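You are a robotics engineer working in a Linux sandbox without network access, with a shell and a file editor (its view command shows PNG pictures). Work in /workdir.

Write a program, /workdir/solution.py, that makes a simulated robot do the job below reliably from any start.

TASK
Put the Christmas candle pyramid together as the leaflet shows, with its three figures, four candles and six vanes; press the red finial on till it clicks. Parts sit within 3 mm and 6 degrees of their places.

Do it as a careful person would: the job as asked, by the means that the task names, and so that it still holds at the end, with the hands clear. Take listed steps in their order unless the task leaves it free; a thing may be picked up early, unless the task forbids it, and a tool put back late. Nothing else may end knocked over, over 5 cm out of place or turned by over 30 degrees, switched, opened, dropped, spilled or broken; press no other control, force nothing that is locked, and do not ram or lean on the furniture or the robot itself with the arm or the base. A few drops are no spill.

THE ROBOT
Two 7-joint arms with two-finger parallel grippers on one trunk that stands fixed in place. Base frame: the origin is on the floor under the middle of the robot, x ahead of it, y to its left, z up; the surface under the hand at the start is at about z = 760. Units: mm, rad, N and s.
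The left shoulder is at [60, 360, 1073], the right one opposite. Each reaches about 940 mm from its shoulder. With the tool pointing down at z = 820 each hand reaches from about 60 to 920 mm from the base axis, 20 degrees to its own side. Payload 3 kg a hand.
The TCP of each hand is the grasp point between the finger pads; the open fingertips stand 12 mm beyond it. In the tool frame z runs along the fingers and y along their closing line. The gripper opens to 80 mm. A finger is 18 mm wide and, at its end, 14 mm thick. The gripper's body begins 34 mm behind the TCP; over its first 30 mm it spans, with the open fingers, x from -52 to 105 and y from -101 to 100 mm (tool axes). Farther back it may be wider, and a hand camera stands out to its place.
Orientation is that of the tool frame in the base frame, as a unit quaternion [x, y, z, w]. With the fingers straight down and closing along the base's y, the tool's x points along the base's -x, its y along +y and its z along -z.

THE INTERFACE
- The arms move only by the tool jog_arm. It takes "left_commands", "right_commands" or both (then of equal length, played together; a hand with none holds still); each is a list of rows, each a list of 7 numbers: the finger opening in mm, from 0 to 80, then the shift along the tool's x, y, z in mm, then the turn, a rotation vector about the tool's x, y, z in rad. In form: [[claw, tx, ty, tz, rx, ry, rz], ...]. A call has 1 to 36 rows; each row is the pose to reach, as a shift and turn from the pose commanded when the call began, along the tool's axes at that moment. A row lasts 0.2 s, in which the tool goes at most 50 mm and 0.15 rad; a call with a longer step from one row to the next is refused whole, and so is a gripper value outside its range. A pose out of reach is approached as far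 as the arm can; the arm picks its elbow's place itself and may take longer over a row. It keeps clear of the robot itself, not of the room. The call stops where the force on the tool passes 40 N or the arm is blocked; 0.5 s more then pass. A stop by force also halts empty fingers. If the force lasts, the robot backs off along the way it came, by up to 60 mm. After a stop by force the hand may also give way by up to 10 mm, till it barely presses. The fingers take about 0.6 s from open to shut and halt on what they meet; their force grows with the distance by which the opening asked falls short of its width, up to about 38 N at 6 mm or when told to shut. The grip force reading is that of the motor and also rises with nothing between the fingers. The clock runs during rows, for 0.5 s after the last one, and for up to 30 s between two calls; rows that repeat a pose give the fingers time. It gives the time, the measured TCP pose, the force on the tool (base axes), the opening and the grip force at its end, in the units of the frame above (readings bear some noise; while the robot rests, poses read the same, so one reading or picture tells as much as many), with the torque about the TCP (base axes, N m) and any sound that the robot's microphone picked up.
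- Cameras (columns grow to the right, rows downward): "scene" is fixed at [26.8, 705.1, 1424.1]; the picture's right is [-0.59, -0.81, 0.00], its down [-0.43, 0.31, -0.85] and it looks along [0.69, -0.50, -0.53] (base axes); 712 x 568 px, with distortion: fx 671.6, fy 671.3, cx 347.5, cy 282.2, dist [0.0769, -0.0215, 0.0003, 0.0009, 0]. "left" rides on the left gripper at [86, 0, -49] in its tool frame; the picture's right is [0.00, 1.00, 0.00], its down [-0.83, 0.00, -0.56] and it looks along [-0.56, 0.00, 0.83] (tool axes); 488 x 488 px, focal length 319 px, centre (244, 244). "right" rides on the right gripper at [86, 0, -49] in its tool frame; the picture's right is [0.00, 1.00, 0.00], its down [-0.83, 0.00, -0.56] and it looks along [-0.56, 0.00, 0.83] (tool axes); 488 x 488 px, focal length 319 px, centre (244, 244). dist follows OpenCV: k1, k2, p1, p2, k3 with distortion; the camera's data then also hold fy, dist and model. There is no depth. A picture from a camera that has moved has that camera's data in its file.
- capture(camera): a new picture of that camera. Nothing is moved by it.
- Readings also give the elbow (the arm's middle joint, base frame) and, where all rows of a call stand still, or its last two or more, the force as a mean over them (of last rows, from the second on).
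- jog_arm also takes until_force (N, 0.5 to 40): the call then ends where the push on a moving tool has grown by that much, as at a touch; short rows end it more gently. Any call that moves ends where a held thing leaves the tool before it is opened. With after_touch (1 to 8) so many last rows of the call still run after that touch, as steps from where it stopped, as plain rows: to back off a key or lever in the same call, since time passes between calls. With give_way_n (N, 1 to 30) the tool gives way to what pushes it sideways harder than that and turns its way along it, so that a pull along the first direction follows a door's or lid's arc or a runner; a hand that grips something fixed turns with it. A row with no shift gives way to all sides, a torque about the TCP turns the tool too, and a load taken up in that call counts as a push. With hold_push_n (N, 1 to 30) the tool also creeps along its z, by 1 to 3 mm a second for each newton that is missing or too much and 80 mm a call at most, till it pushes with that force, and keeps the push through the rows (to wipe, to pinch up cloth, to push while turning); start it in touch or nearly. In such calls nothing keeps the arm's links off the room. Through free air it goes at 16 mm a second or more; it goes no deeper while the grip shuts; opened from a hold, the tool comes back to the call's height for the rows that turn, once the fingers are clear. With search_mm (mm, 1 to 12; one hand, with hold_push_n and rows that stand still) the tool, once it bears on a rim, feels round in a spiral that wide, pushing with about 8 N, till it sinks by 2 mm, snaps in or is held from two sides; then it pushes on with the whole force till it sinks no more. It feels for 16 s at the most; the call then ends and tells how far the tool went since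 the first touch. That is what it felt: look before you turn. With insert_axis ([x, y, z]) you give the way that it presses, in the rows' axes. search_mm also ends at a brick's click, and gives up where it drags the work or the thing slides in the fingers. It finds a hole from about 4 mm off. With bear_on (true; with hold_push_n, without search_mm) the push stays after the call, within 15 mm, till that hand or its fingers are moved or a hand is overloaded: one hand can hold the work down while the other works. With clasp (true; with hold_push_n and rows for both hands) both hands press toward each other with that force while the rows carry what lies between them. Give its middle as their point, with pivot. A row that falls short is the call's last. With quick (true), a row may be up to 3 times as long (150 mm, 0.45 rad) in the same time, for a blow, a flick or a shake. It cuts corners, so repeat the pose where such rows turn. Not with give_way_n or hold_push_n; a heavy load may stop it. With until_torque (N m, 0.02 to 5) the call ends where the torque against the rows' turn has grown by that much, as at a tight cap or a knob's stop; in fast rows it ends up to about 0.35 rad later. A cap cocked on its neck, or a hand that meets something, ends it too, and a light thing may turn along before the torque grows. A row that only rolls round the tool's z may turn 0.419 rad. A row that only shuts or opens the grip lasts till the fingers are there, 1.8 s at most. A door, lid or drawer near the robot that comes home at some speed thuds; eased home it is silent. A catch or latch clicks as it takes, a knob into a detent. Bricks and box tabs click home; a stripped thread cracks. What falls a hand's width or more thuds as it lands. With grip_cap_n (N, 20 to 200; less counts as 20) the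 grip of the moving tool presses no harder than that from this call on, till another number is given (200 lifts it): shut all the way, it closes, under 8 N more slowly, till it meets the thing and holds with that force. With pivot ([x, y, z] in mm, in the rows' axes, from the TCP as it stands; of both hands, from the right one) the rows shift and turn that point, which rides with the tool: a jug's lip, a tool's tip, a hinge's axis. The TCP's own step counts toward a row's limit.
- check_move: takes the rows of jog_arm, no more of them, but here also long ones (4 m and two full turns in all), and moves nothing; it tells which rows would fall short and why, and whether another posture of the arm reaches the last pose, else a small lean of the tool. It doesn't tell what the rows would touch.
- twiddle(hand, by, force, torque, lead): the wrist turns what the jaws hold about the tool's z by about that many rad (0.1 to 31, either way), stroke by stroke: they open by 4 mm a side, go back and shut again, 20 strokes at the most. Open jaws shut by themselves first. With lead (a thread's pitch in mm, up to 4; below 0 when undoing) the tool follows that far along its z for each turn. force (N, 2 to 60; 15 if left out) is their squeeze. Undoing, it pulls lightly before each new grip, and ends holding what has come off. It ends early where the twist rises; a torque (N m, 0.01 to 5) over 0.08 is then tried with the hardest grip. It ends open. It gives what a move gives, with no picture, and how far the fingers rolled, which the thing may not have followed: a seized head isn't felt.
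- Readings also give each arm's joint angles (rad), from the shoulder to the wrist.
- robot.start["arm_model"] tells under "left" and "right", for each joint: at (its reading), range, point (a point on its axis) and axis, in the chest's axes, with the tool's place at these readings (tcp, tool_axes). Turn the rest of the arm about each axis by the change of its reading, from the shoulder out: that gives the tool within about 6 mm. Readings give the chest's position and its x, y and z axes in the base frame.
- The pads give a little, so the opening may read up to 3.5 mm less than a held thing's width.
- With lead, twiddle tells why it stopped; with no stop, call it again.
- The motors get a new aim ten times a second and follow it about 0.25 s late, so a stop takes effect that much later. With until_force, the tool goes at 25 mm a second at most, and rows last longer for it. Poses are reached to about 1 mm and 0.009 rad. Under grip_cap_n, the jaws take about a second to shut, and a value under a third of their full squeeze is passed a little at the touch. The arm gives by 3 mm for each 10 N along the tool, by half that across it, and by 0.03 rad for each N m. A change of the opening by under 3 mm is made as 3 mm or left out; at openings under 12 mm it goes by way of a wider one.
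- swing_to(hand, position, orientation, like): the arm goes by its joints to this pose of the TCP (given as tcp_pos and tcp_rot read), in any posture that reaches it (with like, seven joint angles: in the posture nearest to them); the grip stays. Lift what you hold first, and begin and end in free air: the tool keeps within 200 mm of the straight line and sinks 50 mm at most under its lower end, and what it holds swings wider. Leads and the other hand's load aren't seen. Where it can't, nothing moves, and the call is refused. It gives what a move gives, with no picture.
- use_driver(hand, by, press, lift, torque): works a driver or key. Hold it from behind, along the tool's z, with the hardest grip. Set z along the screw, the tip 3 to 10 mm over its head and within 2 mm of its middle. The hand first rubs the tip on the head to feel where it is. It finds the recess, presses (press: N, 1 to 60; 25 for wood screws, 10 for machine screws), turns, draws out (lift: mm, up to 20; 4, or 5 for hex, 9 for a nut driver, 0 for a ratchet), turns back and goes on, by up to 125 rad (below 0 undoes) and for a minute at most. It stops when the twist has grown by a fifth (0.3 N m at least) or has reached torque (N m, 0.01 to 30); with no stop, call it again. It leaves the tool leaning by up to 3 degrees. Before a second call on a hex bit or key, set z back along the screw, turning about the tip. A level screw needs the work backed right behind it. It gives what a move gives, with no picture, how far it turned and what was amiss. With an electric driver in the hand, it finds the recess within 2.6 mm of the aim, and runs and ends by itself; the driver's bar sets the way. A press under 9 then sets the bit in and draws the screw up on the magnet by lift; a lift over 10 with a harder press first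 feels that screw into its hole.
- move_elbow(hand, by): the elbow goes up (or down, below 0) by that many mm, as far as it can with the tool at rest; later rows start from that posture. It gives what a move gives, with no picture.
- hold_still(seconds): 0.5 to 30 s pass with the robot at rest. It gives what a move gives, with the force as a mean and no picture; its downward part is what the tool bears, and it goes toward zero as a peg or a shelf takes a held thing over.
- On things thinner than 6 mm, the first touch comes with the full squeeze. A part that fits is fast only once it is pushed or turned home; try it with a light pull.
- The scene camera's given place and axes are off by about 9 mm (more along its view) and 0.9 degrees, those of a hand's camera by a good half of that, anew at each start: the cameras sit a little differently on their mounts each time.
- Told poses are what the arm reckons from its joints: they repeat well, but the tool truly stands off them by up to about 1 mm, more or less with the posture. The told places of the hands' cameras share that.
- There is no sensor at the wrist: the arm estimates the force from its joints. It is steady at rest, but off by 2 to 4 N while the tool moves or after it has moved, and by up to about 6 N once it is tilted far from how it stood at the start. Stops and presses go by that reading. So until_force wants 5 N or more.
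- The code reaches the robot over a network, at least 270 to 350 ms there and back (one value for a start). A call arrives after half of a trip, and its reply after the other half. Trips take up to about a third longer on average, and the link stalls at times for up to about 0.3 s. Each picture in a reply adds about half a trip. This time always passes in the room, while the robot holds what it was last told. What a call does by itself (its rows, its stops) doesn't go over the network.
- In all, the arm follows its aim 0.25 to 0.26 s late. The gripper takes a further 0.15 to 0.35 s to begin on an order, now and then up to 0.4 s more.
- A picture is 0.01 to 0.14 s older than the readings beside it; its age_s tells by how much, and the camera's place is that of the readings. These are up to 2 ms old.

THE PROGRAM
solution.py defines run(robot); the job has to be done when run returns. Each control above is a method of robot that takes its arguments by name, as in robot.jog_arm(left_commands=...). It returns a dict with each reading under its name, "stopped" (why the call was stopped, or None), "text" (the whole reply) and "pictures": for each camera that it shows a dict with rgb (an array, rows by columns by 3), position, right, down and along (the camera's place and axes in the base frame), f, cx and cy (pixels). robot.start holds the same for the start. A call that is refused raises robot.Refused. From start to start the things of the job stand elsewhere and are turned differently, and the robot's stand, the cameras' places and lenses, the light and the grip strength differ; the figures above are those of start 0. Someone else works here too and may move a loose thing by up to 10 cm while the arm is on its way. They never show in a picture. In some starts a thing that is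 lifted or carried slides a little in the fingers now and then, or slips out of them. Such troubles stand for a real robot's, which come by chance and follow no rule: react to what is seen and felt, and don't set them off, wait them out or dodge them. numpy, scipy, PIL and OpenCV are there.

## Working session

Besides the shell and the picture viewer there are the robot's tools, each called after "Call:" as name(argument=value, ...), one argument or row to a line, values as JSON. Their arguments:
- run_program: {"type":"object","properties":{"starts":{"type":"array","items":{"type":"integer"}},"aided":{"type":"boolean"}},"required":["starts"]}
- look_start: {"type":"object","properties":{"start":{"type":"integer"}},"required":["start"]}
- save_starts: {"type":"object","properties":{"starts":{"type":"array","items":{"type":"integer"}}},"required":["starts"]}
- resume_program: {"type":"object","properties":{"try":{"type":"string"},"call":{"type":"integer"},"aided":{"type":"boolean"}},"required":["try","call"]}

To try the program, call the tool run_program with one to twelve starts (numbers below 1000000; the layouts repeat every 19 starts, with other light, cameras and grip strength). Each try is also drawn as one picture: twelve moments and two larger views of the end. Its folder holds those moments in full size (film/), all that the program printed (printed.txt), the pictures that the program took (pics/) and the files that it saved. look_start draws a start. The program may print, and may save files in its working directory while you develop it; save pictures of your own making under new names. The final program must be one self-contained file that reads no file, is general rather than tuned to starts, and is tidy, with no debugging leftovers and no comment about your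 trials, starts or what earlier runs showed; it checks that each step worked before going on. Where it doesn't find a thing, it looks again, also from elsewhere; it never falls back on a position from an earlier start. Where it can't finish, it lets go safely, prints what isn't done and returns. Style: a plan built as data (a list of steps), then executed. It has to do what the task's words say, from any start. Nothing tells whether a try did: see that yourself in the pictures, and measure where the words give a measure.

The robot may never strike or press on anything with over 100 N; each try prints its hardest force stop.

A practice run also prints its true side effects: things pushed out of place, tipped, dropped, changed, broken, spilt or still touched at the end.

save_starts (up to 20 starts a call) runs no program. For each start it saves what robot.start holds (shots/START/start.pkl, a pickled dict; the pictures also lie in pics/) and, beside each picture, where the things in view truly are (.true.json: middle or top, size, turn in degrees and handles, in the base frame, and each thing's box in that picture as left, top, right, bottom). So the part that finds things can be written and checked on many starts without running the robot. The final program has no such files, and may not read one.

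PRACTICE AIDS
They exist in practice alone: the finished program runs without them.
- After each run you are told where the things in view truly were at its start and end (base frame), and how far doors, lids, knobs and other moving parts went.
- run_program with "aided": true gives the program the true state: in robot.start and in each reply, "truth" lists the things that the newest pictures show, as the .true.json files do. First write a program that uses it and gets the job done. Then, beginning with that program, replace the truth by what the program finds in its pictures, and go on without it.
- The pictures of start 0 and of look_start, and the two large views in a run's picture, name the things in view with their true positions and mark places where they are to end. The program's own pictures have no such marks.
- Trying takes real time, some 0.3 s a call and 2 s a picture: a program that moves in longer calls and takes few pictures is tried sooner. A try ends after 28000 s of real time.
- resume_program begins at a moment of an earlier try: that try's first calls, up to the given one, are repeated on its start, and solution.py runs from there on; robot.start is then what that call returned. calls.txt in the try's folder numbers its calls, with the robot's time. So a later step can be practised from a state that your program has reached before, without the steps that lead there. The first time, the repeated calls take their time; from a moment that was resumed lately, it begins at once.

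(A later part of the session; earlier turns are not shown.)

```bash
cd /workdir; ls runs/035_start98; tail -80 runs/035_start98/log.txt
```

```text
calls.txt
ck00.pkl
ck01.pkl
ck02.pkl
ck03.pkl
ck04.pkl
ck05.pkl
ck06.pkl
ck07.pkl
ck08.pkl
ck09.pkl
ck10.pkl
ck11.pkl
ck12.pkl
ck13.pkl
ck14.pkl
ck15.pkl
film
film.png
last.pkl
last.png
log.txt
pics
printed.txt
solution.py
step00.png
step01.png
step02.png
step03.png
step04.png
step05.png
step06.png
step07.png
step08.png
step09.png
step10.png
step11.png
step12.png
step13.png
step14.png
survey.png
 684  1246s     r swing L tcp [ 583.5 -322.3  843.9] q [ 0.1   0.46  0.07  2.04 -0.42  1.03 -0.89] d 0.5 err 0.01 late -0.0 w 1.4  
 685  1248s     r swing L tcp [ 573.6 -308.4  851.9] q [ 0.09  0.5   0.04  1.92 -0.07  1.22 -1.38] d 0.5 err 0.02 late -0.0 w 1.4  
 686  1249s     r swing L tcp [ 573.3 -291.1  861.4] q [ 0.08  0.52  0.01  1.86  0.11  1.32 -1.64] d 0.3 err 0.03 late -0.1 w 1.4  
 687  1250s     r swing L tcp [ 578.  -268.6  874.9] q [ 0.12  0.55 -0.06  1.8   0.31  1.42 -1.9 ] d 0.3 err 0.02 late -0.2 w 1.4  
 688  1252s     r swing L tcp [ 587.7 -243.9  894.8] q [ 0.08  0.57 -0.03  1.74  0.47  1.51 -2.13] d 0.2 err 0.04 late 0.0 w 1.4  
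 689  1253s     r swing L tcp [ 602.6 -219.7  920. ] q [ 0.07  0.59 -0.05  1.68  0.65  1.6  -2.39] d 0.3 err 0.04 late -0.1 w 1.4  
 690  1255s     r swing L tcp [ 620.3 -198.3  952. ] q [ 0.07  0.62 -0.07  1.62  0.83  1.69 -2.63] d 0.2 err 0.05 late -0.1 w 1.4  
 691  1256s     r swing L tcp [ 640.1 -180.4  990.6] q [ 0.08  0.64 -0.1   1.56  1.02  1.79 -2.89] d 0.3 err 0.05 late 0.0 w 1.4  
 692  1262s     l swing  tcp [ 631.3  -94.4 1142.7] q [ 0.01  0.55  0.56  1.5   1.06  1.18 -2.28] d 3.5 err 0.02 late 0.0 w 29.5  
 693  1263s     l swing  tcp [ 631.3  -93.9 1072.9] q [ 0.04  0.61  0.51  1.55  1.1   1.14 -2.4 ] d 0.1 err 0.02 late -0.1 w 29.5  
 695  1263s   track vane  0.69 n3 in hand [-0.23 -0.14 -0.76  0.05 -0.62 -0.45]
 696  1267s     l jog_arm 9  tcp [ 611.  -157.  1050.1] F [-2.3  0.  -2.8] w 29.5 
 697  1267s   track vane  0.68 n3 in hand [-0.23 -0.12 -0.79  0.03 -0.57 -0.42]
 698  1270s     l jog_arm 5 {'until_force': 10} tcp [ 604.5 -177.1 1042.6] F [-0.7  2.1 -3.2] w 29.5 
 699  1272s     l jog_arm 1  tcp [ 604.4 -177.1 1042.6] F [-1.7  1.3 -3.5] w 11.2 
 700  1275s     r jog_arm 10  tcp [ 674.  -239.7 1015.6] F [1.5 0.5 0.2] w 18.4 
 701  1275s   track vane  0.75 n2 in hand [ 0.27 -0.02 -0.62 -0.06 -0.41  0.04]
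 701  1275s choose vane cost 1.3 [ 597.89 -191.45 1042.2 ] yaw 17.7 tilt 71.9 inhand  -> l[w12 o28 at [ 5  0 15] lean 1 az 266]
 702  1277s     l swing L tcp [ 632.8 -150.9 1076.4] q [ 0.22  0.72  0.47  1.28  0.79  1.16 -2.02] d 0.4 err 0.02 late 0.5 w 11.2  
 703  1279s     l swing L tcp [ 669.   -98.2 1097.2] q [ 0.22  0.75  0.45  1.07  0.41  1.32 -1.62] d 0.4 err 0.01 late 0.0 w 11.2  
 704  1280s     l swing L tcp [ 717.   -28.7 1055.6] q [ 0.23  0.81  0.39  0.98  0.07  1.37 -1.3 ] d 0.3 err 0.01 late -0.2 w 11.2  
 705  1282s     l swing L tcp [ 767.4   53.7 1034. ] q [ 0.24  0.87  0.34  0.88 -0.27  1.43 -0.98] d 0.3 err 0.00 late -0.0 w 11.2  
 706  1286s     r swing  tcp [ 765.5  -54.9 1056.8] q [ 0.29  0.76 -0.08  1.08  0.81  1.38 -0.86] d 2.0 err 0.02 late -0.0 w 18.4  
 708  1286s   track vane  0.75 n2 in hand [ 0.2  -0.01 -0.61  0.12 -0.55  0.1 ] on host [-29.64   0.56  82.61  -0.23   0.57 180.  ]
 709  1291s     l jog_arm 12 {'until_force': 10} tcp [767.   53.8 987.4] F [ 0.1  0.9 -1.9] w 11.2 
 711  1291s   track vane  0.74 n2 in hand [ 0.25  0.04 -0.78  0.32 -0.44  0.04] on host [ -30.01   -0.11   35.5    -0.02    0.08 -179.77]
 712  1295s     l jog_arm 11 {'until_force': 7} tcp [766.9  53.4 968.7] F [-0.6  0.5  2.3] w 11.2 
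 714  1295s   track vane  0.74 n2 in hand [ 0.25  0.05 -0.73  0.31 -0.36  0.01] on host [ -30.12   -0.2    16.99   -1.86    0.06 -179.6 ]
 715  1299s     l jog_arm 8  tcp [ 766.6   52.8 1025.4] F [-0.3  1.  -1.6] w 28.1 
 717  1299s   track vane  0.74 n2 [768.12  50.42 954.01] yaw 94.8 tilt 2.0 on host [ -31.02   -0.17   17.      1.26   -0.29 -178.98]
 717  1299s CHECKPOINT 15 call 717 real 2279
 717  1299s choose finial cost 7.3 [ 742.99 -439.43  779.66] yaw -94.7 tilt 90.6 r[w19 o35 at [-5  0  6] lean 22 az 328] => l[w19 o35 at [-1  0 25] lean 61 az 152] -> l[w19 o35 at [-1  0 25] lean 10 az 155]
 718  1309s     r swing  tcp [ 752.8 -450.   832.8] q [-0.39  1.05  0.37  1.06 -0.17  1.42 -3.18] d 2.3 err 0.00 late 1.1 w 18.4  
 719  1309s   track finial  0.7 n3 [ 749.23 -442.79  779.19] yaw -95.2 tilt 89.6
 720  1311s     r jog_arm 1  tcp [ 752.8 -449.7  832.7] F [0.4 0.  2.5] w 18.4 
 720  1311s PRINT put a finial on the spindle: the finial lies otherwise than planned for
 720  1311s choose finial cost 10.7 [ 749.23 -442.79  779.19] yaw -95.2 tilt 89.6 r[w19 o35 at [-5  0  7] lean 14 az 313] => l[w19 o35 at [ 2  0 25] lean 53 az 115] -> l[w19 o35 at [ 2  0 25] lean 20 az 215]
 721  1314s     r swing  tcp [ 751.3 -453.   839.4] q [-0.41  0.89  0.34  1.35 -0.12  1.14 -3.17] d 0.3 err 0.02 late 0.2 w 18.4  
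 722  1314s   track finial  0.69 n3 [ 750.06 -443.69  781.15] yaw -97.0 tilt 92.6
 723  1317s     r jog_arm 5  tcp [ 745.8 -447.2  807.2] F [-0.3  1.9 -0.3] w 34.6 
 724  1317s   track finial  0.68 n3 [ 749.72 -443.63  780.63] yaw -97.4 tilt 92.9
 725  1320s     r jog_arm 5 {'until_force': 10} tcp [ 742.1 -442.9  785.2] F [ 1.4 -0.8  1. ] w 34.6 
 726  1321s     r jog_arm 1  tcp [ 742.2 -443.   785.5] F [ 1.5 -0.4  0.7] w 18.0 
 727  1323s     r jog_arm 5  tcp [ 742.3 -442.9  837.1] F [ 0.2 -0.4  1.7] w 18.0 
 728  1323s   track finial  0.81 n2 in hand [-0.5   0.07  0.97  0.13 -2.96  0.66]
 728  1323s choose finial cost 6.4 [ 748.44 -443.23  830.2 ] yaw 103.5 tilt 86.7 inhand => l[w19 o35 at [ 0  0 25] lean 54 az 177] -> l[w19 o35 at [ 0  0 25] lean 0 az 128]
 729  1326s     r swing L tcp [ 700.2 -306.4  848.3] q [-0.33  0.85  0.41  1.44  0.08  1.3  -3.02] d 0.2 err 0.02 late 0.6 w 18.0  
 730  1327s     r swing L tcp [ 640.4 -179.5  880.5] q [-0.23  0.84  0.46  1.46  0.3   1.5  -2.89] d 0.2 err 0.02 late -0.0 w 18.0  
 731  1330s     l swing  tcp [ 629.2   -5.8 1018.1] q [ 0.09  0.58  0.78  1.59 -0.96  1.35 -0.55] d 0.7 err 0.04 late 0.1 w 28.1  
 732  1332s     l swing  tcp [ 563.5 -174.7  928.2] q [ 0.1   0.91  1.03  1.77 -1.99  1.16 -0.09] d 1.0 err 0.06 late -0.1 w 28.1  
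 734  1332s   track finial  0.79 n2 in hand [-0.91  0.02  1.18  0.21 -3.14  0.74]
 735  1336s     l jog_arm 7  tcp [ 604.1 -175.8  899.4] F [-0.9 -0.2 -5.2] w 35.3 
 736  1336s   track finial  0.81 n2 in hand [-0.91  0.    1.17  0.1  -3.06  0.76]
 737  1338s     l jog_arm 5 {'until_force': 10} tcp [ 622.1 -176.9  886.4] F [ 0.8 -0.1 -4.8] w 35.3 
 738  1340s     l jog_arm 1  tcp [ 622.9 -177.4  887.8] F [ 1.1 -3.1 -4.2] w 18.0 
 739  1342s     r jog_arm 10  tcp [ 648.2 -179.1  893.2] F [-2.2  1.6  0.1] w 34.9 STOP stopped in row 8 (left hand): the force on the tool passed its limit at 47 N (the readings are from after the stop) (hand on the other arm); the commanded pose is now the measured one
 739  1342s PRINT put a finial on the spindle: the right hand was stopped: stopped in row 8 (left hand): the force on the tool passed its limit at 47 N (the readings are from after the stop) (hand on the other arm); the commanded pose is now the measured one
 739  1342s choose finial cost 1.7 [ 642.51 -178.72  873.09] yaw -110.4 tilt 54.1 inhand  -> l[w19 o35 at [ 0  0 25] lean 0 az 128]
 740  1345s     l jog_arm 12 {'until_force': 14} tcp [ 627.2 -181.7  901.3] F [ 0.   1.4 -8.1] w 18.0 STOP stopped in row 4 (left hand): the force on the tool changed by as much as was asked (hand on the other arm); the commanded pose now lies on the row's line, as far along as the tool got
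 740  1345s PRINT put a finial on the spindle: the left hand was stopped: stopped in row 4 (left hand): the force on the tool changed by as much as was asked (hand on the other arm); the commanded pose now lies on the row's line, as far along as the tool got
 740  1345s choose finial cost 1.7 [ 646.97 -183.06  886.8 ] yaw -110.1 tilt 54.7 inhand  -> l[w19 o35 at [ 0  0 25] lean 0 az 128]
 741  1347s     l jog_arm 12 {'until_force': 14} tcp [ 624.6 -178.2  903.5] F [-0.5 -0.6 -7.1] w 18.0 STOP stopped in row 4 (left hand): the force on the tool changed by as much as was asked (hand on the other arm); the commanded pose now lies on the row's line, as far along as the tool got
 741  1347s PRINT put a finial on the spindle: the left hand was stopped: stopped in row 4 (left hand): the force on the tool changed by as much as was asked (hand on the other arm); the commanded pose now lies on the row's line, as far along as the tool got
 741  1347s choose finial cost 1.7 [ 644.3  -179.48  888.9 ] yaw -110.0 tilt 54.4 inhand  -> l[w19 o35 at [ 0  0 25] lean 0 az 128]
 742  1350s     l jog_arm 12 {'until_force': 14} tcp [ 622.4 -173.5  907.2] F [-1.5 -0.1 -6.5] w 18.0 STOP stopped in row 4 (left hand): the force on the tool changed by as much as was asked (hand on the other arm); the commanded pose now lies on the row's line, as far along as the tool got
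 742  1350s PRINT put a finial on the spindle: the left hand was stopped: stopped in row 4 (left hand): the force on the tool changed by as much as was asked (hand on the other arm); the commanded pose now lies on the row's line, as far along as the tool got
 742  1350s choose finial cost 1.7 [ 642.06 -174.78  892.53] yaw -110.1 tilt 54.2 inhand  -> l[w19 o35 at [ 0  0 25] lean 0 az 128]
 743  1352s     l jog_arm 10 {'until_force': 14} tcp [ 620.  -170.3  909.5] F [-0.3  0.6 -5.8] w 18.0 STOP stopped in row 4 (left hand): the force on the tool changed by as much as was asked (hand on the other arm); the commanded pose now lies on the row's line, as far along as the tool got
 743  1352s PRINT put a finial on the spindle: the left hand was stopped: stopped in row 4 (left hand): the force on the tool changed by as much as was asked (hand on the other arm); the commanded pose now lies on the row's line, as far along as the tool got
 743  1352s choose finial cost 1.7 [ 639.62 -171.56  894.78] yaw -110.2 tilt 54.1 inhand  -> l[w19 o35 at [ 0  0 25] lean 0 az 128]
 744  1354s     l jog_arm 10 {'until_force': 14} tcp [ 618.6 -166.9  912. ] F [-1.4  0.  -6.2] w 18.0 STOP stopped in row 3 (left hand): the force on the tool changed by as much as was asked (hand on the other arm); the commanded pose now lies on the row's line, as far along as the tool got
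 744  1354s PRINT put a finial on the spindle: the left hand was stopped: stopped in row 3 (left hand): the force on the tool changed by as much as was asked (hand on the other arm); the commanded pose now lies on the row's line, as far along as the tool got
 744  1354s choose finial cost 4.7 [ 638.19 -168.06  897.24] yaw -110.1 tilt 54.0 inhand  -> l[w19 o35 at [ 0  0 25] lean 0 az 128]
 745  1357s     l jog_arm 9 {'until_force': 14} tcp [ 615.7 -162.9  914.3] F [-1.6 -1.3 -5.3] w 18.0 STOP stopped in row 4 (left hand): the force on the tool changed by as much as was asked (hand on the other arm); the commanded pose now lies on the row's line, as far along as the tool got
 745  1357s PRINT put a finial on the spindle: the left hand was stopped: stopped in row 4 (left hand): the force on the tool changed by as much as was asked (hand on the other arm); the commanded pose now lies on the row's line, as far along as the tool got
 745  1357s choose finial cost 4.7 [ 635.23 -164.    899.44] yaw -110.1 tilt 53.7 inhand  -> l[w19 o35 at [ 0  0 25] lean 0 az 128]
 746  1359s     l jog_arm 8 {'until_force': 14} tcp [ 613.5 -159.   917.7] F [-0.9 -1.  -8.5] w 18.0 STOP stopped in row 4 (left hand): the force on the tool changed by as much as was asked (hand on the other arm); the commanded pose now lies on the row's line, as far along as the tool got
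 746  1359s PRINT put a finial on the spindle: the left hand was stopped: stopped in row 4 (left hand): the force on the tool changed by as much as was asked (hand on the other arm); the commanded pose now lies on the row's line, as far along as the tool got
 746  1359s PRINT FAILED at step 15 Trouble('it could not put a finial on the spindle')
 746  1359s PRINT calls 746 sim 1359.2 real 2376 cpu 264 MB 364
```

```bash
cd /workdir; cat src/e_arm.py src/f_room.py
```

```text
# ---------------------------------------------------------------- an arm: its joints, its hand and its camera

SHOULDER = np.array([60.0, -360.0, 1073.0])
LOWEST = np.array([-2.862, -1.728, -2.862, 0.105, -2.862, -0.576, -3.648])
HIGHEST = np.array([2.862, 1.728, 2.862, 3.037, 2.862, 3.124, 2.077])
STRETCHED = 719.0
DOWN = turn('y', 180)
CAMERA = shift(86, 0, -49) @ turn('y', -34.17) @ turn('z', 90)


def mirror(side):
    """The left arm is reckoned as the mirror image of the right one."""
    return np.array([1, -1 if side == 'left' else 1, 1, 1.0])


def links(side, joints):
    """The tool's pose at these joint angles, and balls round the arm (their centres and radii)."""
    q, flip = np.degrees(joints), mirror(side)
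    elbow = shift(*SHOULDER) @ turn('z', q[0]) @ turn('y', q[1]) @ turn('z', q[2]) @ shift(82.5, 0, 316)
    wrist = elbow @ turn('y', q[3]) @ shift(-82.5, 0, 384) @ turn('z', q[4])
    flange = wrist @ turn('y', q[5]) @ shift(-88)
    balls = [(elbow, (0, -35, 0), 75), (elbow, (0, 35, 0), 75), (wrist, (0, 0, -290), 65), (wrist, (0, 0, -200), 70),
             (wrist, (0, -55, -110), 55), (wrist, (0, 55, -110), 55), (wrist, (0, -65, 0), 62), (wrist, (0, 65, 0), 62),
             (wrist, (0, 0, 0), 62), (flange, (30, 0, 0), 55), (flange, (0, 0, -15), 55), (flange, (0, 0, 35), 50)]
    centres = np.array([apply(pose, point) for pose, point, _ in balls]) * flip[:3]
    return (flange @ shift(0, 0, 207) @ turn('z', q[6])) * np.outer(flip, flip), centres, np.array([b[2] for b in balls])


def within_reach(side, tools):
    """A first, rough check of many tool poses at once."""
    flange = tools[:, :3, 3] - 207 * tools[:, :3, 2] - SHOULDER * mirror(side)[:3]
    along = (flange * tools[:, :3, 2]).sum(1)
    return np.hypot(along, np.sqrt((flange ** 2).sum(1) - along ** 2) - 88) < STRETCHED - 5


def postures(side, tools, near=None, samples=72):
    """For each tool pose the easiest joint angles, or those nearest to the given ones, and their cost (inf if none)."""
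    if np.size(tools) > 16 * 1000:
        return tuple(map(np.concatenate, zip(*(postures(side, half, near, samples) for half in np.array_split(tools, 2)))))
    tools = np.reshape(tools, (-1, 1, 4, 4)) * np.outer(mirror(side), mirror(side))
    rolls = np.linspace(LOWEST[6], HIGHEST[6], samples) if near is None else near[6] + np.linspace(-0.9, 0.9, 121)
    q7, branch = np.tile(rolls, 2), np.repeat([1.0, -1.0], len(rolls))

    def mix(angle, a, b):
        return np.cos(angle)[..., None] * a + np.sin(angle)[..., None] * b

    def dot(a, b):
        return (a * b).sum(-1)

    x7, y7, z6, tcp = (tools[..., :3, k] for k in range(4))
    x6, y6 = mix(q7, x7, -y7), mix(q7, y7, x7)
    wrist = tcp - 207 * z6 + 88 * x6 - SHOULDER
    span, upper, lower = np.linalg.norm(wrist, axis=-1), np.hypot(82.5, 316), np.hypot(82.5, 384)
    with np.errstate(invalid='ignore', divide='ignore'):
        q4 = (np.arccos((span ** 2 - upper ** 2 - lower ** 2) / (2 * upper * lower))
              + np.arctan2(82.5, 316) + np.arctan2(82.5, 384))
        across, onward = -82.5 + 82.5 * np.cos(q4) - 316 * np.sin(q4), 384 + 82.5 * np.sin(q4) + 316 * np.cos(q4)
        a, b = dot(wrist, z6), -dot(wrist, x6)
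        q6 = np.arctan2(b, a) + branch * np.arccos(onward / np.hypot(a, b))
        z4 = mix(q6, z6, -x6)
        x4 = (wrist - onward[..., None] * z4) / across[..., None]
        y4, x3, z3 = np.cross(z4, x4), mix(q4, x4, z4), mix(q4, z4, -x4)
        q1, q2 = np.arctan2(z3[..., 1], z3[..., 0]), np.arccos(np.clip(z3[..., 2], -1, 1))
        q3, back = np.arctan2(y4[..., 2], -x3[..., 2]), np.abs(q1) > np.pi / 2
        joints = np.stack([q1 - back * np.pi * np.sign(q1), np.where(back, -q2, q2), q3 - back * np.pi * np.sign(q3), q4,
                           np.arctan2(-dot(y6, x4), dot(y6, y4)), q6, q7 + 0 * q6], -1)
        spare = np.minimum(joints - LOWEST, HIGHEST - joints)
        elbow = SHOULDER + 316 * z3 + 82.5 * x3
        cost = ((0.12 / spare).sum(-1) + 12 / (STRETCHED - span) + 0.25 * joints[..., 2] ** 2
                + np.maximum(1150 - elbow[..., 2], 0) / 150 + np.maximum(elbow[..., 1] + 260, 0) / 80)
        cost = np.where((spare > 0.1).all(-1) & (span < STRETCHED - 5), cost, np.inf)
    rank = cost if near is None else np.where(np.isfinite(cost), 30 * ((joints - near) ** 2).sum(-1) + cost, np.inf)
    rows, best = np.arange(len(cost)), rank.argmin(1)
    return joints[rows, best], cost[rows, best]


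def finger():
    """A finger whose pad's face lies at y = 0; only the edges of its tip are matched with pictures."""
    tip = np.vstack([rectangle(17.7, 34.2, 3.9)[:14] + (0, -5.1), [(-8.85, -5.1), (8.85, -5.1)]])
    pad = prism(tip, -14.1, 0).at(turn('x', 90))
    shank = [(x, y, z) for x in (-10.5, 10.5) for y, z in ((5, -5), (15, -5), (10, -22), (26, -22), (10, -35), (26, -35))]
    return Shape([], pad.solids + [shank]), prism(tip, -9.2, 0).at(turn('x', 90))


FINGER, PAD = finger()
PALM = Shape([], loft([at_height(rectangle(*size, 9), z)
                       for size, z in (((62, 196), -100), ((47, 204), -72), ((40, 202), -34))]).solids)
FITTINGS = Shape([], (box(-52, -20, -15, 15, -82, -43) + box(-30, 30, -88, 88, -160, -100)
                      + box(-13, 13, -13, 13, -13, 13).at(shift(91, 0, -65) @ turn('y', -34))
                      + lathe([(45, -170), (45, -100)], 16)).solids
                 + [[(x, y, z + dz) for x, z in ((20, -94), (88, -68)) for dz in (-5, 5) for y in (-5, 5)]])
KNUCKLES = np.array([(x, y, z) for x, z in ((-20, -34), (20, -34), (-31, -100), (31, -100)) for y in (-100, -35, 35, 100)]
                    + [(-52, 0, -43), (-52, 0, -82), (109, 0, -68), (95, 0, -47), (-45, 0, -170), (45, 0, -170)], float)


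def finger_poses(opening):
    return [turn('z', angle) @ shift(0, opening / 2) for angle in (0, 180)]


@functools.lru_cache(maxsize=None)
def hand_shape(opening):
    return FINGER.copies(finger_poses(opening)) + PALM + FITTINGS


@functools.lru_cache(maxsize=None)
def hand_points(opening, coarse=False):
    """Points over the hand, and the distance that each has to keep from things."""
    fingers = np.vstack([apply(pose, FINGER.skin(8 if coarse else 3.5)) for pose in finger_poses(opening)])
    palm = np.vstack([shape.skin(16 if coarse else 8) for shape in (PALM, FITTINGS)])
    return np.vstack([fingers, palm]), np.r_[np.where(fingers[:, 2] > -6, 0.6, 1.5), np.full(len(palm), 2.8)]


class Trouble(Exception):
    """A step did not go as it should."""


class Lost(Trouble):
    """A thing is not where it was thought to be."""

    def __init__(self, thing, how='is not where it was'):
        super().__init__(f'the {thing.kind.name} {how}')
        self.thing = thing


class Arm:
    """One arm. What it holds has it as its parent.

    told is the tool's pose as the arm reckons it, and aim what it was last asked for in that reckoning. The true
    pose differs by a lasting bias and by the error that pictures have shown since the last swing."""

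    def __init__(self, robot, side):
        self.robot, self.side = robot, side
        self.mount, self.bias, self.cast = Guess(CAMERA), Guess(np.eye(4)), np.zeros(3)
        self.opening, self.held, self.clicked = 80.0, None, False
        self.note(robot.start, np.eye(4))
        self.aim, self.lag, self.offsets = self.told, np.eye(4), []

    @property
    def pose(self):
        return chained(self.chain)

    @property
    def error(self):
        return self.chain[0].pose @ inv(self.told)

    def reckoned(self, pose):
        return self.lag @ inv(self.error) @ pose @ inv(self.bias.pose)

    def note(self, reply, error):
        def read(name):
            return np.array(reply[f'{self.side}_{name}'], float)

        self.told = pose_of(Rotation.from_quat(read('tcp_rot')).as_matrix(), read('tcp_pos'))
        self.chain, self.reply = [Guess(error @ self.told), self.bias], reply
        self.joints, self.force, self.width = read('joint angles'), read('force'), float(read('grip_width'))
        self.clicked |= any(sound in reply.get('text', '').partition('heard')[2] for sound in ('snap', 'click'))

    def call(self, control, **arguments):
        try:
            return getattr(self.robot, control)(**arguments)
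        except self.robot.Refused as refusal:
            raise Trouble(f'{control} was refused: {refusal}') from refusal

    def jog(self, aims, yields=12, **options):
        """Runs through the aims, one a row; tells whether it was stopped, or fell short by more than it may yield."""
        for first in range(0, len(aims), 36):
            part = aims[first:first + 36]
            rows = [[float(self.opening)] + to_vector(inv(self.aim) @ aim).tolist() for aim in part]
            self.note(self.call('jog_arm', **{f'{self.side}_commands': rows}, **options), self.error)
            self.aim = part[-1]
            if self.reply['stopped'] or distance(self.aim, self.told) > yields:
                self.aim = self.told
                self.check_load()
                return True
        return False

    def check_load(self):
        if self.held and 'left the tool' in str(self.reply['stopped']):
            raise Lost(self.held)

    def go(self, *legs, opening=None, **options):
        """Sets the opening, then goes straight along legs, each a pose and the mm a row; tells whether it was stopped."""
        aims = [self.aim] * (1 if opening in (None, self.opening) else 2)
        self.opening = self.opening if opening is None else opening
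        for pose, step in legs:
            start = aims[-1]
            whole = to_vector(inv(start) @ self.reckoned(pose))
            count = int(max(np.linalg.norm(whole[:3]) / step, np.linalg.norm(whole[3:]) / min(0.12, step / 100))) + 1
            aims += [start @ from_vector(whole * k / count) for k in range(1, count + 1)]
        return self.jog(aims[1:], **options)

    def line(self, *legs, **options):
        """Goes along a way on which it should meet nothing."""
        if self.go(*legs, **options):
            raise Trouble(f'the {self.side} hand was stopped: {self.reply["stopped"]}')

    def swing_once(self, joints, pose):
        """Tells whether the arm took the order."""
        tool = pose @ inv(self.bias.pose)
        try:
            reply = self.call('swing_to', hand=self.side, position=tool[:3, 3].tolist(), like=joints.tolist(),
                              orientation=Rotation.from_matrix(tool[:3, :3]).as_quat().tolist())
        except Trouble:
            return False
        self.note(reply, np.eye(4))
        self.aim, self.lag = tool if distance(tool, self.told) < 5 else self.told, np.eye(4)
        self.check_load()
        if self.aim is not tool or reply['stopped']:
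            raise Trouble(f'the {self.side} arm did not arrive: {reply["stopped"]}')
        return True

    def swing(self, joints, pose):
        """Goes to a pose by the joints; where the arm refuses that, in stages and the last bit straight."""
        for _ in range(8):
            if self.swing_once(joints, pose):
                return
            rest = joints - self.joints
            stages = [(q, links(self.side, q)[0]) for q in self.joints + np.outer((0.85, 0.7, 0.5, 0.3), rest)]
            if np.abs(rest).max() < 0.3:
                return self.line((stages[2][1], 12), (pose, 12))
            if not any(self.swing_once(*stage) for stage in stages):
                break
        raise Trouble(f'the {self.side} arm refuses to swing')

    def picture(self):
        """Takes a picture, which also tells the tool's pose more finely than the readings do."""
        data, error = self.call('capture', camera=self.side)['pictures'][self.side], self.error
        axes = Rotation.from_matrix(np.c_[data['right'], data['down'], data['along']]).as_matrix()
        camera = pose_of(axes, data['position'])
        self.offsets.append((inv(self.told @ CAMERA) @ camera)[2, 3])
        self.told = camera @ inv(CAMERA @ shift(0, 0, np.mean(self.offsets[:8])))
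        self.chain[0].pose = error @ self.told
        return Picture(data, self.chain + [self.mount], cast=self.cast)


# ---------------------------------------------------------------- getting about without touching anything

MARGIN = 22.0
RANDOM = np.random.default_rng(0)
TABLE_TOP = box(530, 1500, -900, 900, TABLE - 60, TABLE)
BEYOND = box(1040, 1500, -900, 900, TABLE, TABLE + 320)
UNSEEN = box(530, 1500, -900, 900, TABLE, TABLE + 100) + box(810, 1500, -900, 900, TABLE, TABLE + 230)
STREWN = box(530, 1500, -900, 900, TABLE, TABLE + 70)
VIEW_GRID = np.array(list(itertools.product(range(0, 360, 15), (10, 22, 34, 46, 58, 72), (135, 160, 190, 230, 280, 350, 450),
                                            (0, -35, 35, -75, 75, -125, 125, 180))), float)
VIEWS = np.array([turn('z', azimuth) @ turn('y', -elevation) @ shift(span) @ turn('y', -90) @ turn('z', roll - 90)
                  for azimuth, elevation, span, roll in VIEW_GRID])


@functools.lru_cache(maxsize=None)
def ball(radius):
    rings = [at_height(circle(radius * np.cos(angle), 10), radius * np.sin(angle)) for angle in np.linspace(-1.3, 1.3, 6)]
    return Shape([], [np.vstack(rings)])


def arm_bodies(side, joints, tool, opening):
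    """An arm as shapes and their poses."""
    _, centres, radii = links(side, joints)
    return [(hand_shape(round(opening)), tool)] + [(ball(radius), shift(*centre)) for centre, radius in zip(centres, radii)]


class Space:
    """Bodies to keep clear of, each a shape and its pose."""

    def __init__(self, bodies):
        self.bodies = [(shape._prepare(), pose) for shape, pose in bodies]
        poses = np.array([pose for _, pose in self.bodies])
        middles = np.einsum('bij,bj->bi', poses[:, :3], [np.r_[shape.middle, 1] for shape, _ in self.bodies])
        halves = np.einsum('bij,bj->bi', np.abs(poses[:, :3, :3]), [shape.high - shape.middle for shape, _ in self.bodies])
        self.low, self.high, self.backs = middles - halves, middles + halves, np.linalg.inv(poses)

    def gap(self, points, keep=0.0, reach=MARGIN + 8):
        """The least room between the bodies and balls of radius keep round the points, up to the reach."""
        bound = reach + np.max(keep)
        near = ((self.low < points.max(0) + bound) & (self.high > points.min(0) - bound)).all(1)
        return min([reach] + [(self.bodies[k][0].gap(apply(self.backs[k], points), bound) - keep).min()
                              for k in np.flatnonzero(near)])

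    def screen(self, tools, opening, margin):
        """A first, rough check of many tool poses at once: which may keep the margin?"""
        if len(tools) > 10000:
            return np.concatenate([self.screen(half, opening, margin) for half in np.array_split(tools, 2)])
        probes = np.vstack([KNUCKLES] + [(0, side * (opening / 2 + 8), 10) for side in (-1, 1) if opening])
        points = (tools[:, :3] @ np.c_[probes, np.ones(len(probes))].T).transpose(1, 0, 2)
        lows, highs, passed = points.min(2).T - margin, points.max(2).T + margin, np.ones(len(tools), bool)
        for (shape, _), back, low, high in zip(self.bodies, self.backs, self.low, self.high):
            near = passed & ((low < highs) & (high > lows)).all(1)
            gaps = shape.gap(apply(back, points[:, near].reshape(3, -1).T), margin)
            passed[near] = gaps.reshape(-1, len(probes)).min(1) >= margin
        return passed

    def hand_gap(self, tool, opening, coarse=False, reach=MARGIN + 8):
        points, keep = hand_points(round(opening), coarse)
        return self.gap(apply(tool, points), keep, reach)

    def arm_gap(self, side, joints):
        return self.gap(*links(side, joints)[1:])

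    def lets_pass(self, side, joints, opening, load=None, margin=MARGIN):
        """Is the arm in free air, with the points of its load in the tool's frame?"""
        tool, centres, radii = links(side, joints)
        return (self.gap(centres, radii, margin) > margin / 2 and self.hand_gap(tool, opening, True, margin) >= margin
                and (load is None or self.gap(apply(tool, load), 0.0, margin) >= margin))

    def hides(self, eye, points):
        hidden = np.zeros(len(points), bool)
        for (shape, _), back in zip(self.bodies, self.backs):
            hidden |= shape.hides(apply(back, eye), apply(back, points), 0.0)
        return hidden


def way_out(space, side, tool, joints, opening, load=None, least=0.0):
    """The end of a straight way from a tight place into free air, as the tool's pose and the joint angles."""
    back = unit((SHOULDER * mirror(side)[:3] - tool[:3, 3]) * (1, 1, 0))
    headings = [-tool[:3, 2], UP, unit(UP + back), back, unit(UP - tool[:3, 2])]
    for heading in headings if load is None else [UP] + headings[2:] + headings[:1]:
        gone = 0.0
        while gone < 200:
            pose = shift(*gone * heading) @ tool
            gap = min(space.hand_gap(pose, opening), MARGIN + 8 if load is None else space.gap(apply(pose, load)))
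            if gap < 0 < gone:
                break
            if gap > MARGIN + 4 and gone >= least:
                (after,), (cost,) = postures(side, pose, joints)
                if cost == np.inf or np.abs(after - joints).max() > 0.8:
                    break
                if space.lets_pass(side, after, opening, load):
                    return pose, after
            gone += np.clip(gap, 4, 12)
    return None


def stages(side, start, goal, loaded):
    """Cuts a swing into such as the arm does as they are: near the straight line, and with a load turning it little."""
    shares = np.linspace(0, 1, 9)[:, None]
    tools = np.array([links(side, joints)[0] for joints in start + shares * (goal - start)])
    tcps, turning = tools[:, :3, 3], sum(map(angle_between, tools, tools[1:]))
    count = int(max(turning / 30, np.abs(goal - start).max() / 0.9)) + 1 if loaded else 1
    if (tcps[:, 2].min() < min(tcps[0, 2], tcps[-1, 2]) - 38
            or np.linalg.norm(tcps - tcps[0] - shares * (tcps[-1] - tcps[0]), axis=1).max() > 170):
        count = max(count, 2)
    cuts = np.linspace(start, goal, count + 1)
    return [goal] if count == 1 else [joints for a, b in zip(cuts, cuts[1:]) for joints in stages(side, a, b, loaded)]


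def route(space, side, start, goal, opening, load, margin):
    """Joint angles to swing through, in free air all the way; None if there are none. Loads keep low over the table."""

    def free(joints, room):
        x, _, z = links(side, joints)[0][:3, 3]
        return x > 300 and z > TABLE + 15 and space.lets_pass(side, joints, opening, load, room)

    @functools.lru_cache(maxsize=None)
    def clear(a, b):
        count = int(np.abs(nodes[b] - nodes[a]) @ (30, 30, 20, 20, 10, 12, 5)) + 2
        return all(free(nodes[a] + share * (nodes[b] - nodes[a]), margin)
                   for share in sorted(np.linspace(0, 1, count + 1)[1:-1], key=lambda share: (share * 7.3) % 1))

    def shortest():
        queue, reached = [(0.0, 0.0, (0,))], set()
        x, _, z = np.array([links(side, joints)[0][:3, 3] for joints in nodes]).T
        risk = (np.maximum(610 - x, 0) / 30 + np.maximum(z - 930, 0) / 80) * (load is not None) * (np.arange(len(x)) > 1)
        while queue:
            _, spent, path = heapq.heappop(queue)
            if path[-1] in reached or len(path) > 1 and not clear(*path[-2:]):
                continue
            if path[-1] == 1:
                return [joints for a, b in zip(path, path[1:])
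                        for joints in stages(side, nodes[a], nodes[b], load is not None)]
            reached.add(path[-1])
            for k in set(range(len(nodes))) - reached:
                cost = spent + 1 + risk[k] + np.linalg.norm(nodes[k] - nodes[path[-1]])
                heapq.heappush(queue, (cost + (k != 1) + np.linalg.norm(nodes[k] - goal), cost, path + (k,)))
        return None

    nodes, offers = [start, goal], []
    moves = np.array([shift(-back, 0, up) for back, up in ((0, 70), (70, 0), (70, 110), (160, 40), (150, 190))])
    for joints in (start, goal, (start + goal) / 2):
        found, costs = postures(side, moves @ links(side, joints)[0], joints)
        offers += list(found[costs < np.inf])
    offers += list(postures(side, [shift(x, y * mirror(side)[1], z) @ DOWN for x, y, z in (
        (560, -380, 1100), (560, -100, 1120), (420, -250, 1050))])[0])
    for _ in range(3):
        nodes += list(itertools.islice((joints for joints in offers if free(joints, MARGIN)), 18))
        path = shortest()
        if path:
            return path
        pairs, shares = RANDOM.choice(nodes, (2, 200)), RANDOM.uniform(0, 1, (200, 7))
        offers = np.clip(pairs[0] + shares * (pairs[1] - pairs[0]) + RANDOM.normal(0, 0.15, (200, 7)), LOWEST + 0.2, HIGHEST - 0.25)
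    return None


class Bench:
    """The two arms and the things that they know of."""

    def __init__(self, robot):
        self.arms = [Arm(robot, 'left'), Arm(robot, 'right')]
        self.things, self.fixed = [], [TABLE_TOP, BEYOND, UNSEEN]

    def other(self, arm):
        return self.arms[arm is self.arms[0]]

    def all_of(self, kind):
        return [thing for thing in self.things if thing.kind is kind]

    def bodies(self, but=()):
        """What stands on the table, as shapes and their poses."""
        return [(shape, np.eye(4)) for shape in self.fixed] + [
            (thing.shape, thing.pose) for thing in self.things if thing.parent not in self.arms and thing not in but]

    def space(self, arm, but=()):
        """All that is in an arm's way, the other arm and its load included."""
        other = self.other(arm)
        load = [(other.held.shape, other.held.pose)] if other.held and other.held not in but else []
        return Space(self.bodies(but) + load + arm_bodies(other.side, other.joints, other.pose, other.width))

    def load(self, arm):
        return arm.held and apply(inv(arm.pose) @ arm.held.pose, arm.held.shape.skin(6))

    def clear_off(self, arm):
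        """Brings a hand that is close to something into free air."""
        space, load = self.space(arm), self.load(arm)
        if not space.lets_pass(arm.side, arm.joints, arm.width, load, MARGIN - 6):
            way = way_out(space, arm.side, arm.pose, arm.joints, arm.width, load)
            arm.line((way[0] if way else shift(*-15 * arm.pose[:3, 2] + 25 * UP) @ arm.pose, 5), until_force=14)

    def park(self, arm):
        tool = shift(500, -440 * mirror(arm.side)[1], 1080) @ DOWN
        if distance(tool, arm.pose) > 20:
            self.travel(arm, tool, postures(arm.side, tool)[0][0], insist=False)

    def travel(self, arm, tool, joints, insist=True):
        """Swings to a pose in free air; if it insists, the other arm makes room where that is needed."""
        self.clear_off(arm)
        space, load = self.space(arm), self.load(arm)
        path = space.lets_pass(arm.side, joints, arm.width, load, MARGIN - 4) and route(
            space, arm.side, arm.joints, joints, arm.width, load, MARGIN - 6)
        if path:
            for via in path[:-1]:
                arm.swing(via, links(arm.side, via)[0])
            arm.swing(joints, tool)
        elif insist:
            self.park(self.other(arm))
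            self.travel(arm, tool, joints, insist=False)
        else:
            raise Trouble(f'the {arm.side} arm has no free way')

    def look(self, arm):
        """Takes a picture and notes what is in it."""
        picture, other = arm.picture(), self.other(arm)
        picture.hands = [(FINGER, each.chain + [Guess(pose)]) for each in self.arms for pose in finger_poses(each.width)]
        picture.hands += [(PALM, arm.chain), (PALM, other.chain), (FITTINGS, other.chain)] + [
            (shape, [Guess(pose)]) for shape, pose in arm_bodies(other.side, other.joints, other.pose, other.width)[1:]
            if picture.inside(picture.project(pose[:3, 3]), -150)]
        picture.covers = [(thing.shape, thing.chain) for thing in self.things]
        return picture

    def watch(self, arm, points, span, earlier=(), keep_off=(), but=(), elevation=45.0):
        """Brings a camera to where it sees the points well, from about so far and from another side than earlier cameras.

        It stays clear of the bodies in keep_off as well; the things in but don't count as being in its sight's way."""
        points = np.reshape(points, (-1, 3))
        target = points.mean(0)
        cameras = np.r_[[arm.pose @ arm.mount.pose], shift(*target) @ VIEWS]
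        rays = cameras[:, :3, 3] - target
        spans, rays = np.linalg.norm(rays, axis=1), unit(rays)
        dislike = (3 * np.abs(np.log(spans / span)) + np.abs(np.degrees(np.arcsin(rays[:, 2])) - elevation) / 40
                   + np.maximum(0, 0.93 + (rays * cameras[:, :3, 2]).sum(1)) * 40
                   + sum(2.5 * (rays @ unit(camera[:3, 3] - target)) ** 4 for camera in earlier))
        space, sight = Space(self.space(arm).bodies + list(keep_off)), Space(
            self.space(arm, but).bodies[len(self.fixed):] + list(keep_off[:1]))
        tools = cameras @ inv(arm.mount.pose)
        order = np.flatnonzero(within_reach(arm.side, tools) & space.screen(tools, arm.width, MARGIN + 3))
        order = order[np.argsort(dislike[order])[:2000]]
        joints, effort = postures(arm.side, tools[order], samples=36)
        joints[order == 0], effort[order == 0] = arm.joints, 0.0

        @functools.lru_cache(maxsize=None)
        def blindness(k):
            if not space.lets_pass(arm.side, joints[k], arm.width, self.load(arm)):
                return np.inf
            camera, tool = cameras[order[k]], tools[order[k]]
            seen = apply(inv(camera), points)
            return 5 * np.mean(sight.hides(camera[:3, 3], points) | (np.abs(seen[:, :2]).max(1) > 0.72 * seen[:, 2])
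                               | hand_shape(round(arm.width)).hides(CAMERA[:3, 3], apply(inv(tool), points), 2))

        for laziness in (0.12, 0.5, 1.5):
            costs, found = dislike[order] + 0.5 * effort + laziness * np.linalg.norm(joints - arm.joints, axis=1), []
            for k in np.argsort(costs)[:400]:
                if costs[k] == np.inf or len(found) > 3 and costs[k] > min(found)[0]:
                    break
                if blindness(k) < np.inf:
                    found.append((costs[k] + blindness(k), k))
            for _, k in sorted(found)[:4]:
                if order[k] == 0:
                    return
                if route(self.space(arm), arm.side, arm.joints, joints[k], arm.width, self.load(arm), MARGIN - 6):
                    return self.travel(arm, tools[order[k]], joints[k], insist=False)
        raise Trouble(f'the {arm.side} camera finds no place to look from')

    def look_round(self, arm, points, span, count, but=(), elevation=50.0):
        pictures = []
        for _ in range(count):
            self.watch(arm, points, span, [picture.pose for picture in pictures], but=but, elevation=elevation)
            pictures.append(self.look(arm))
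        return pictures
```

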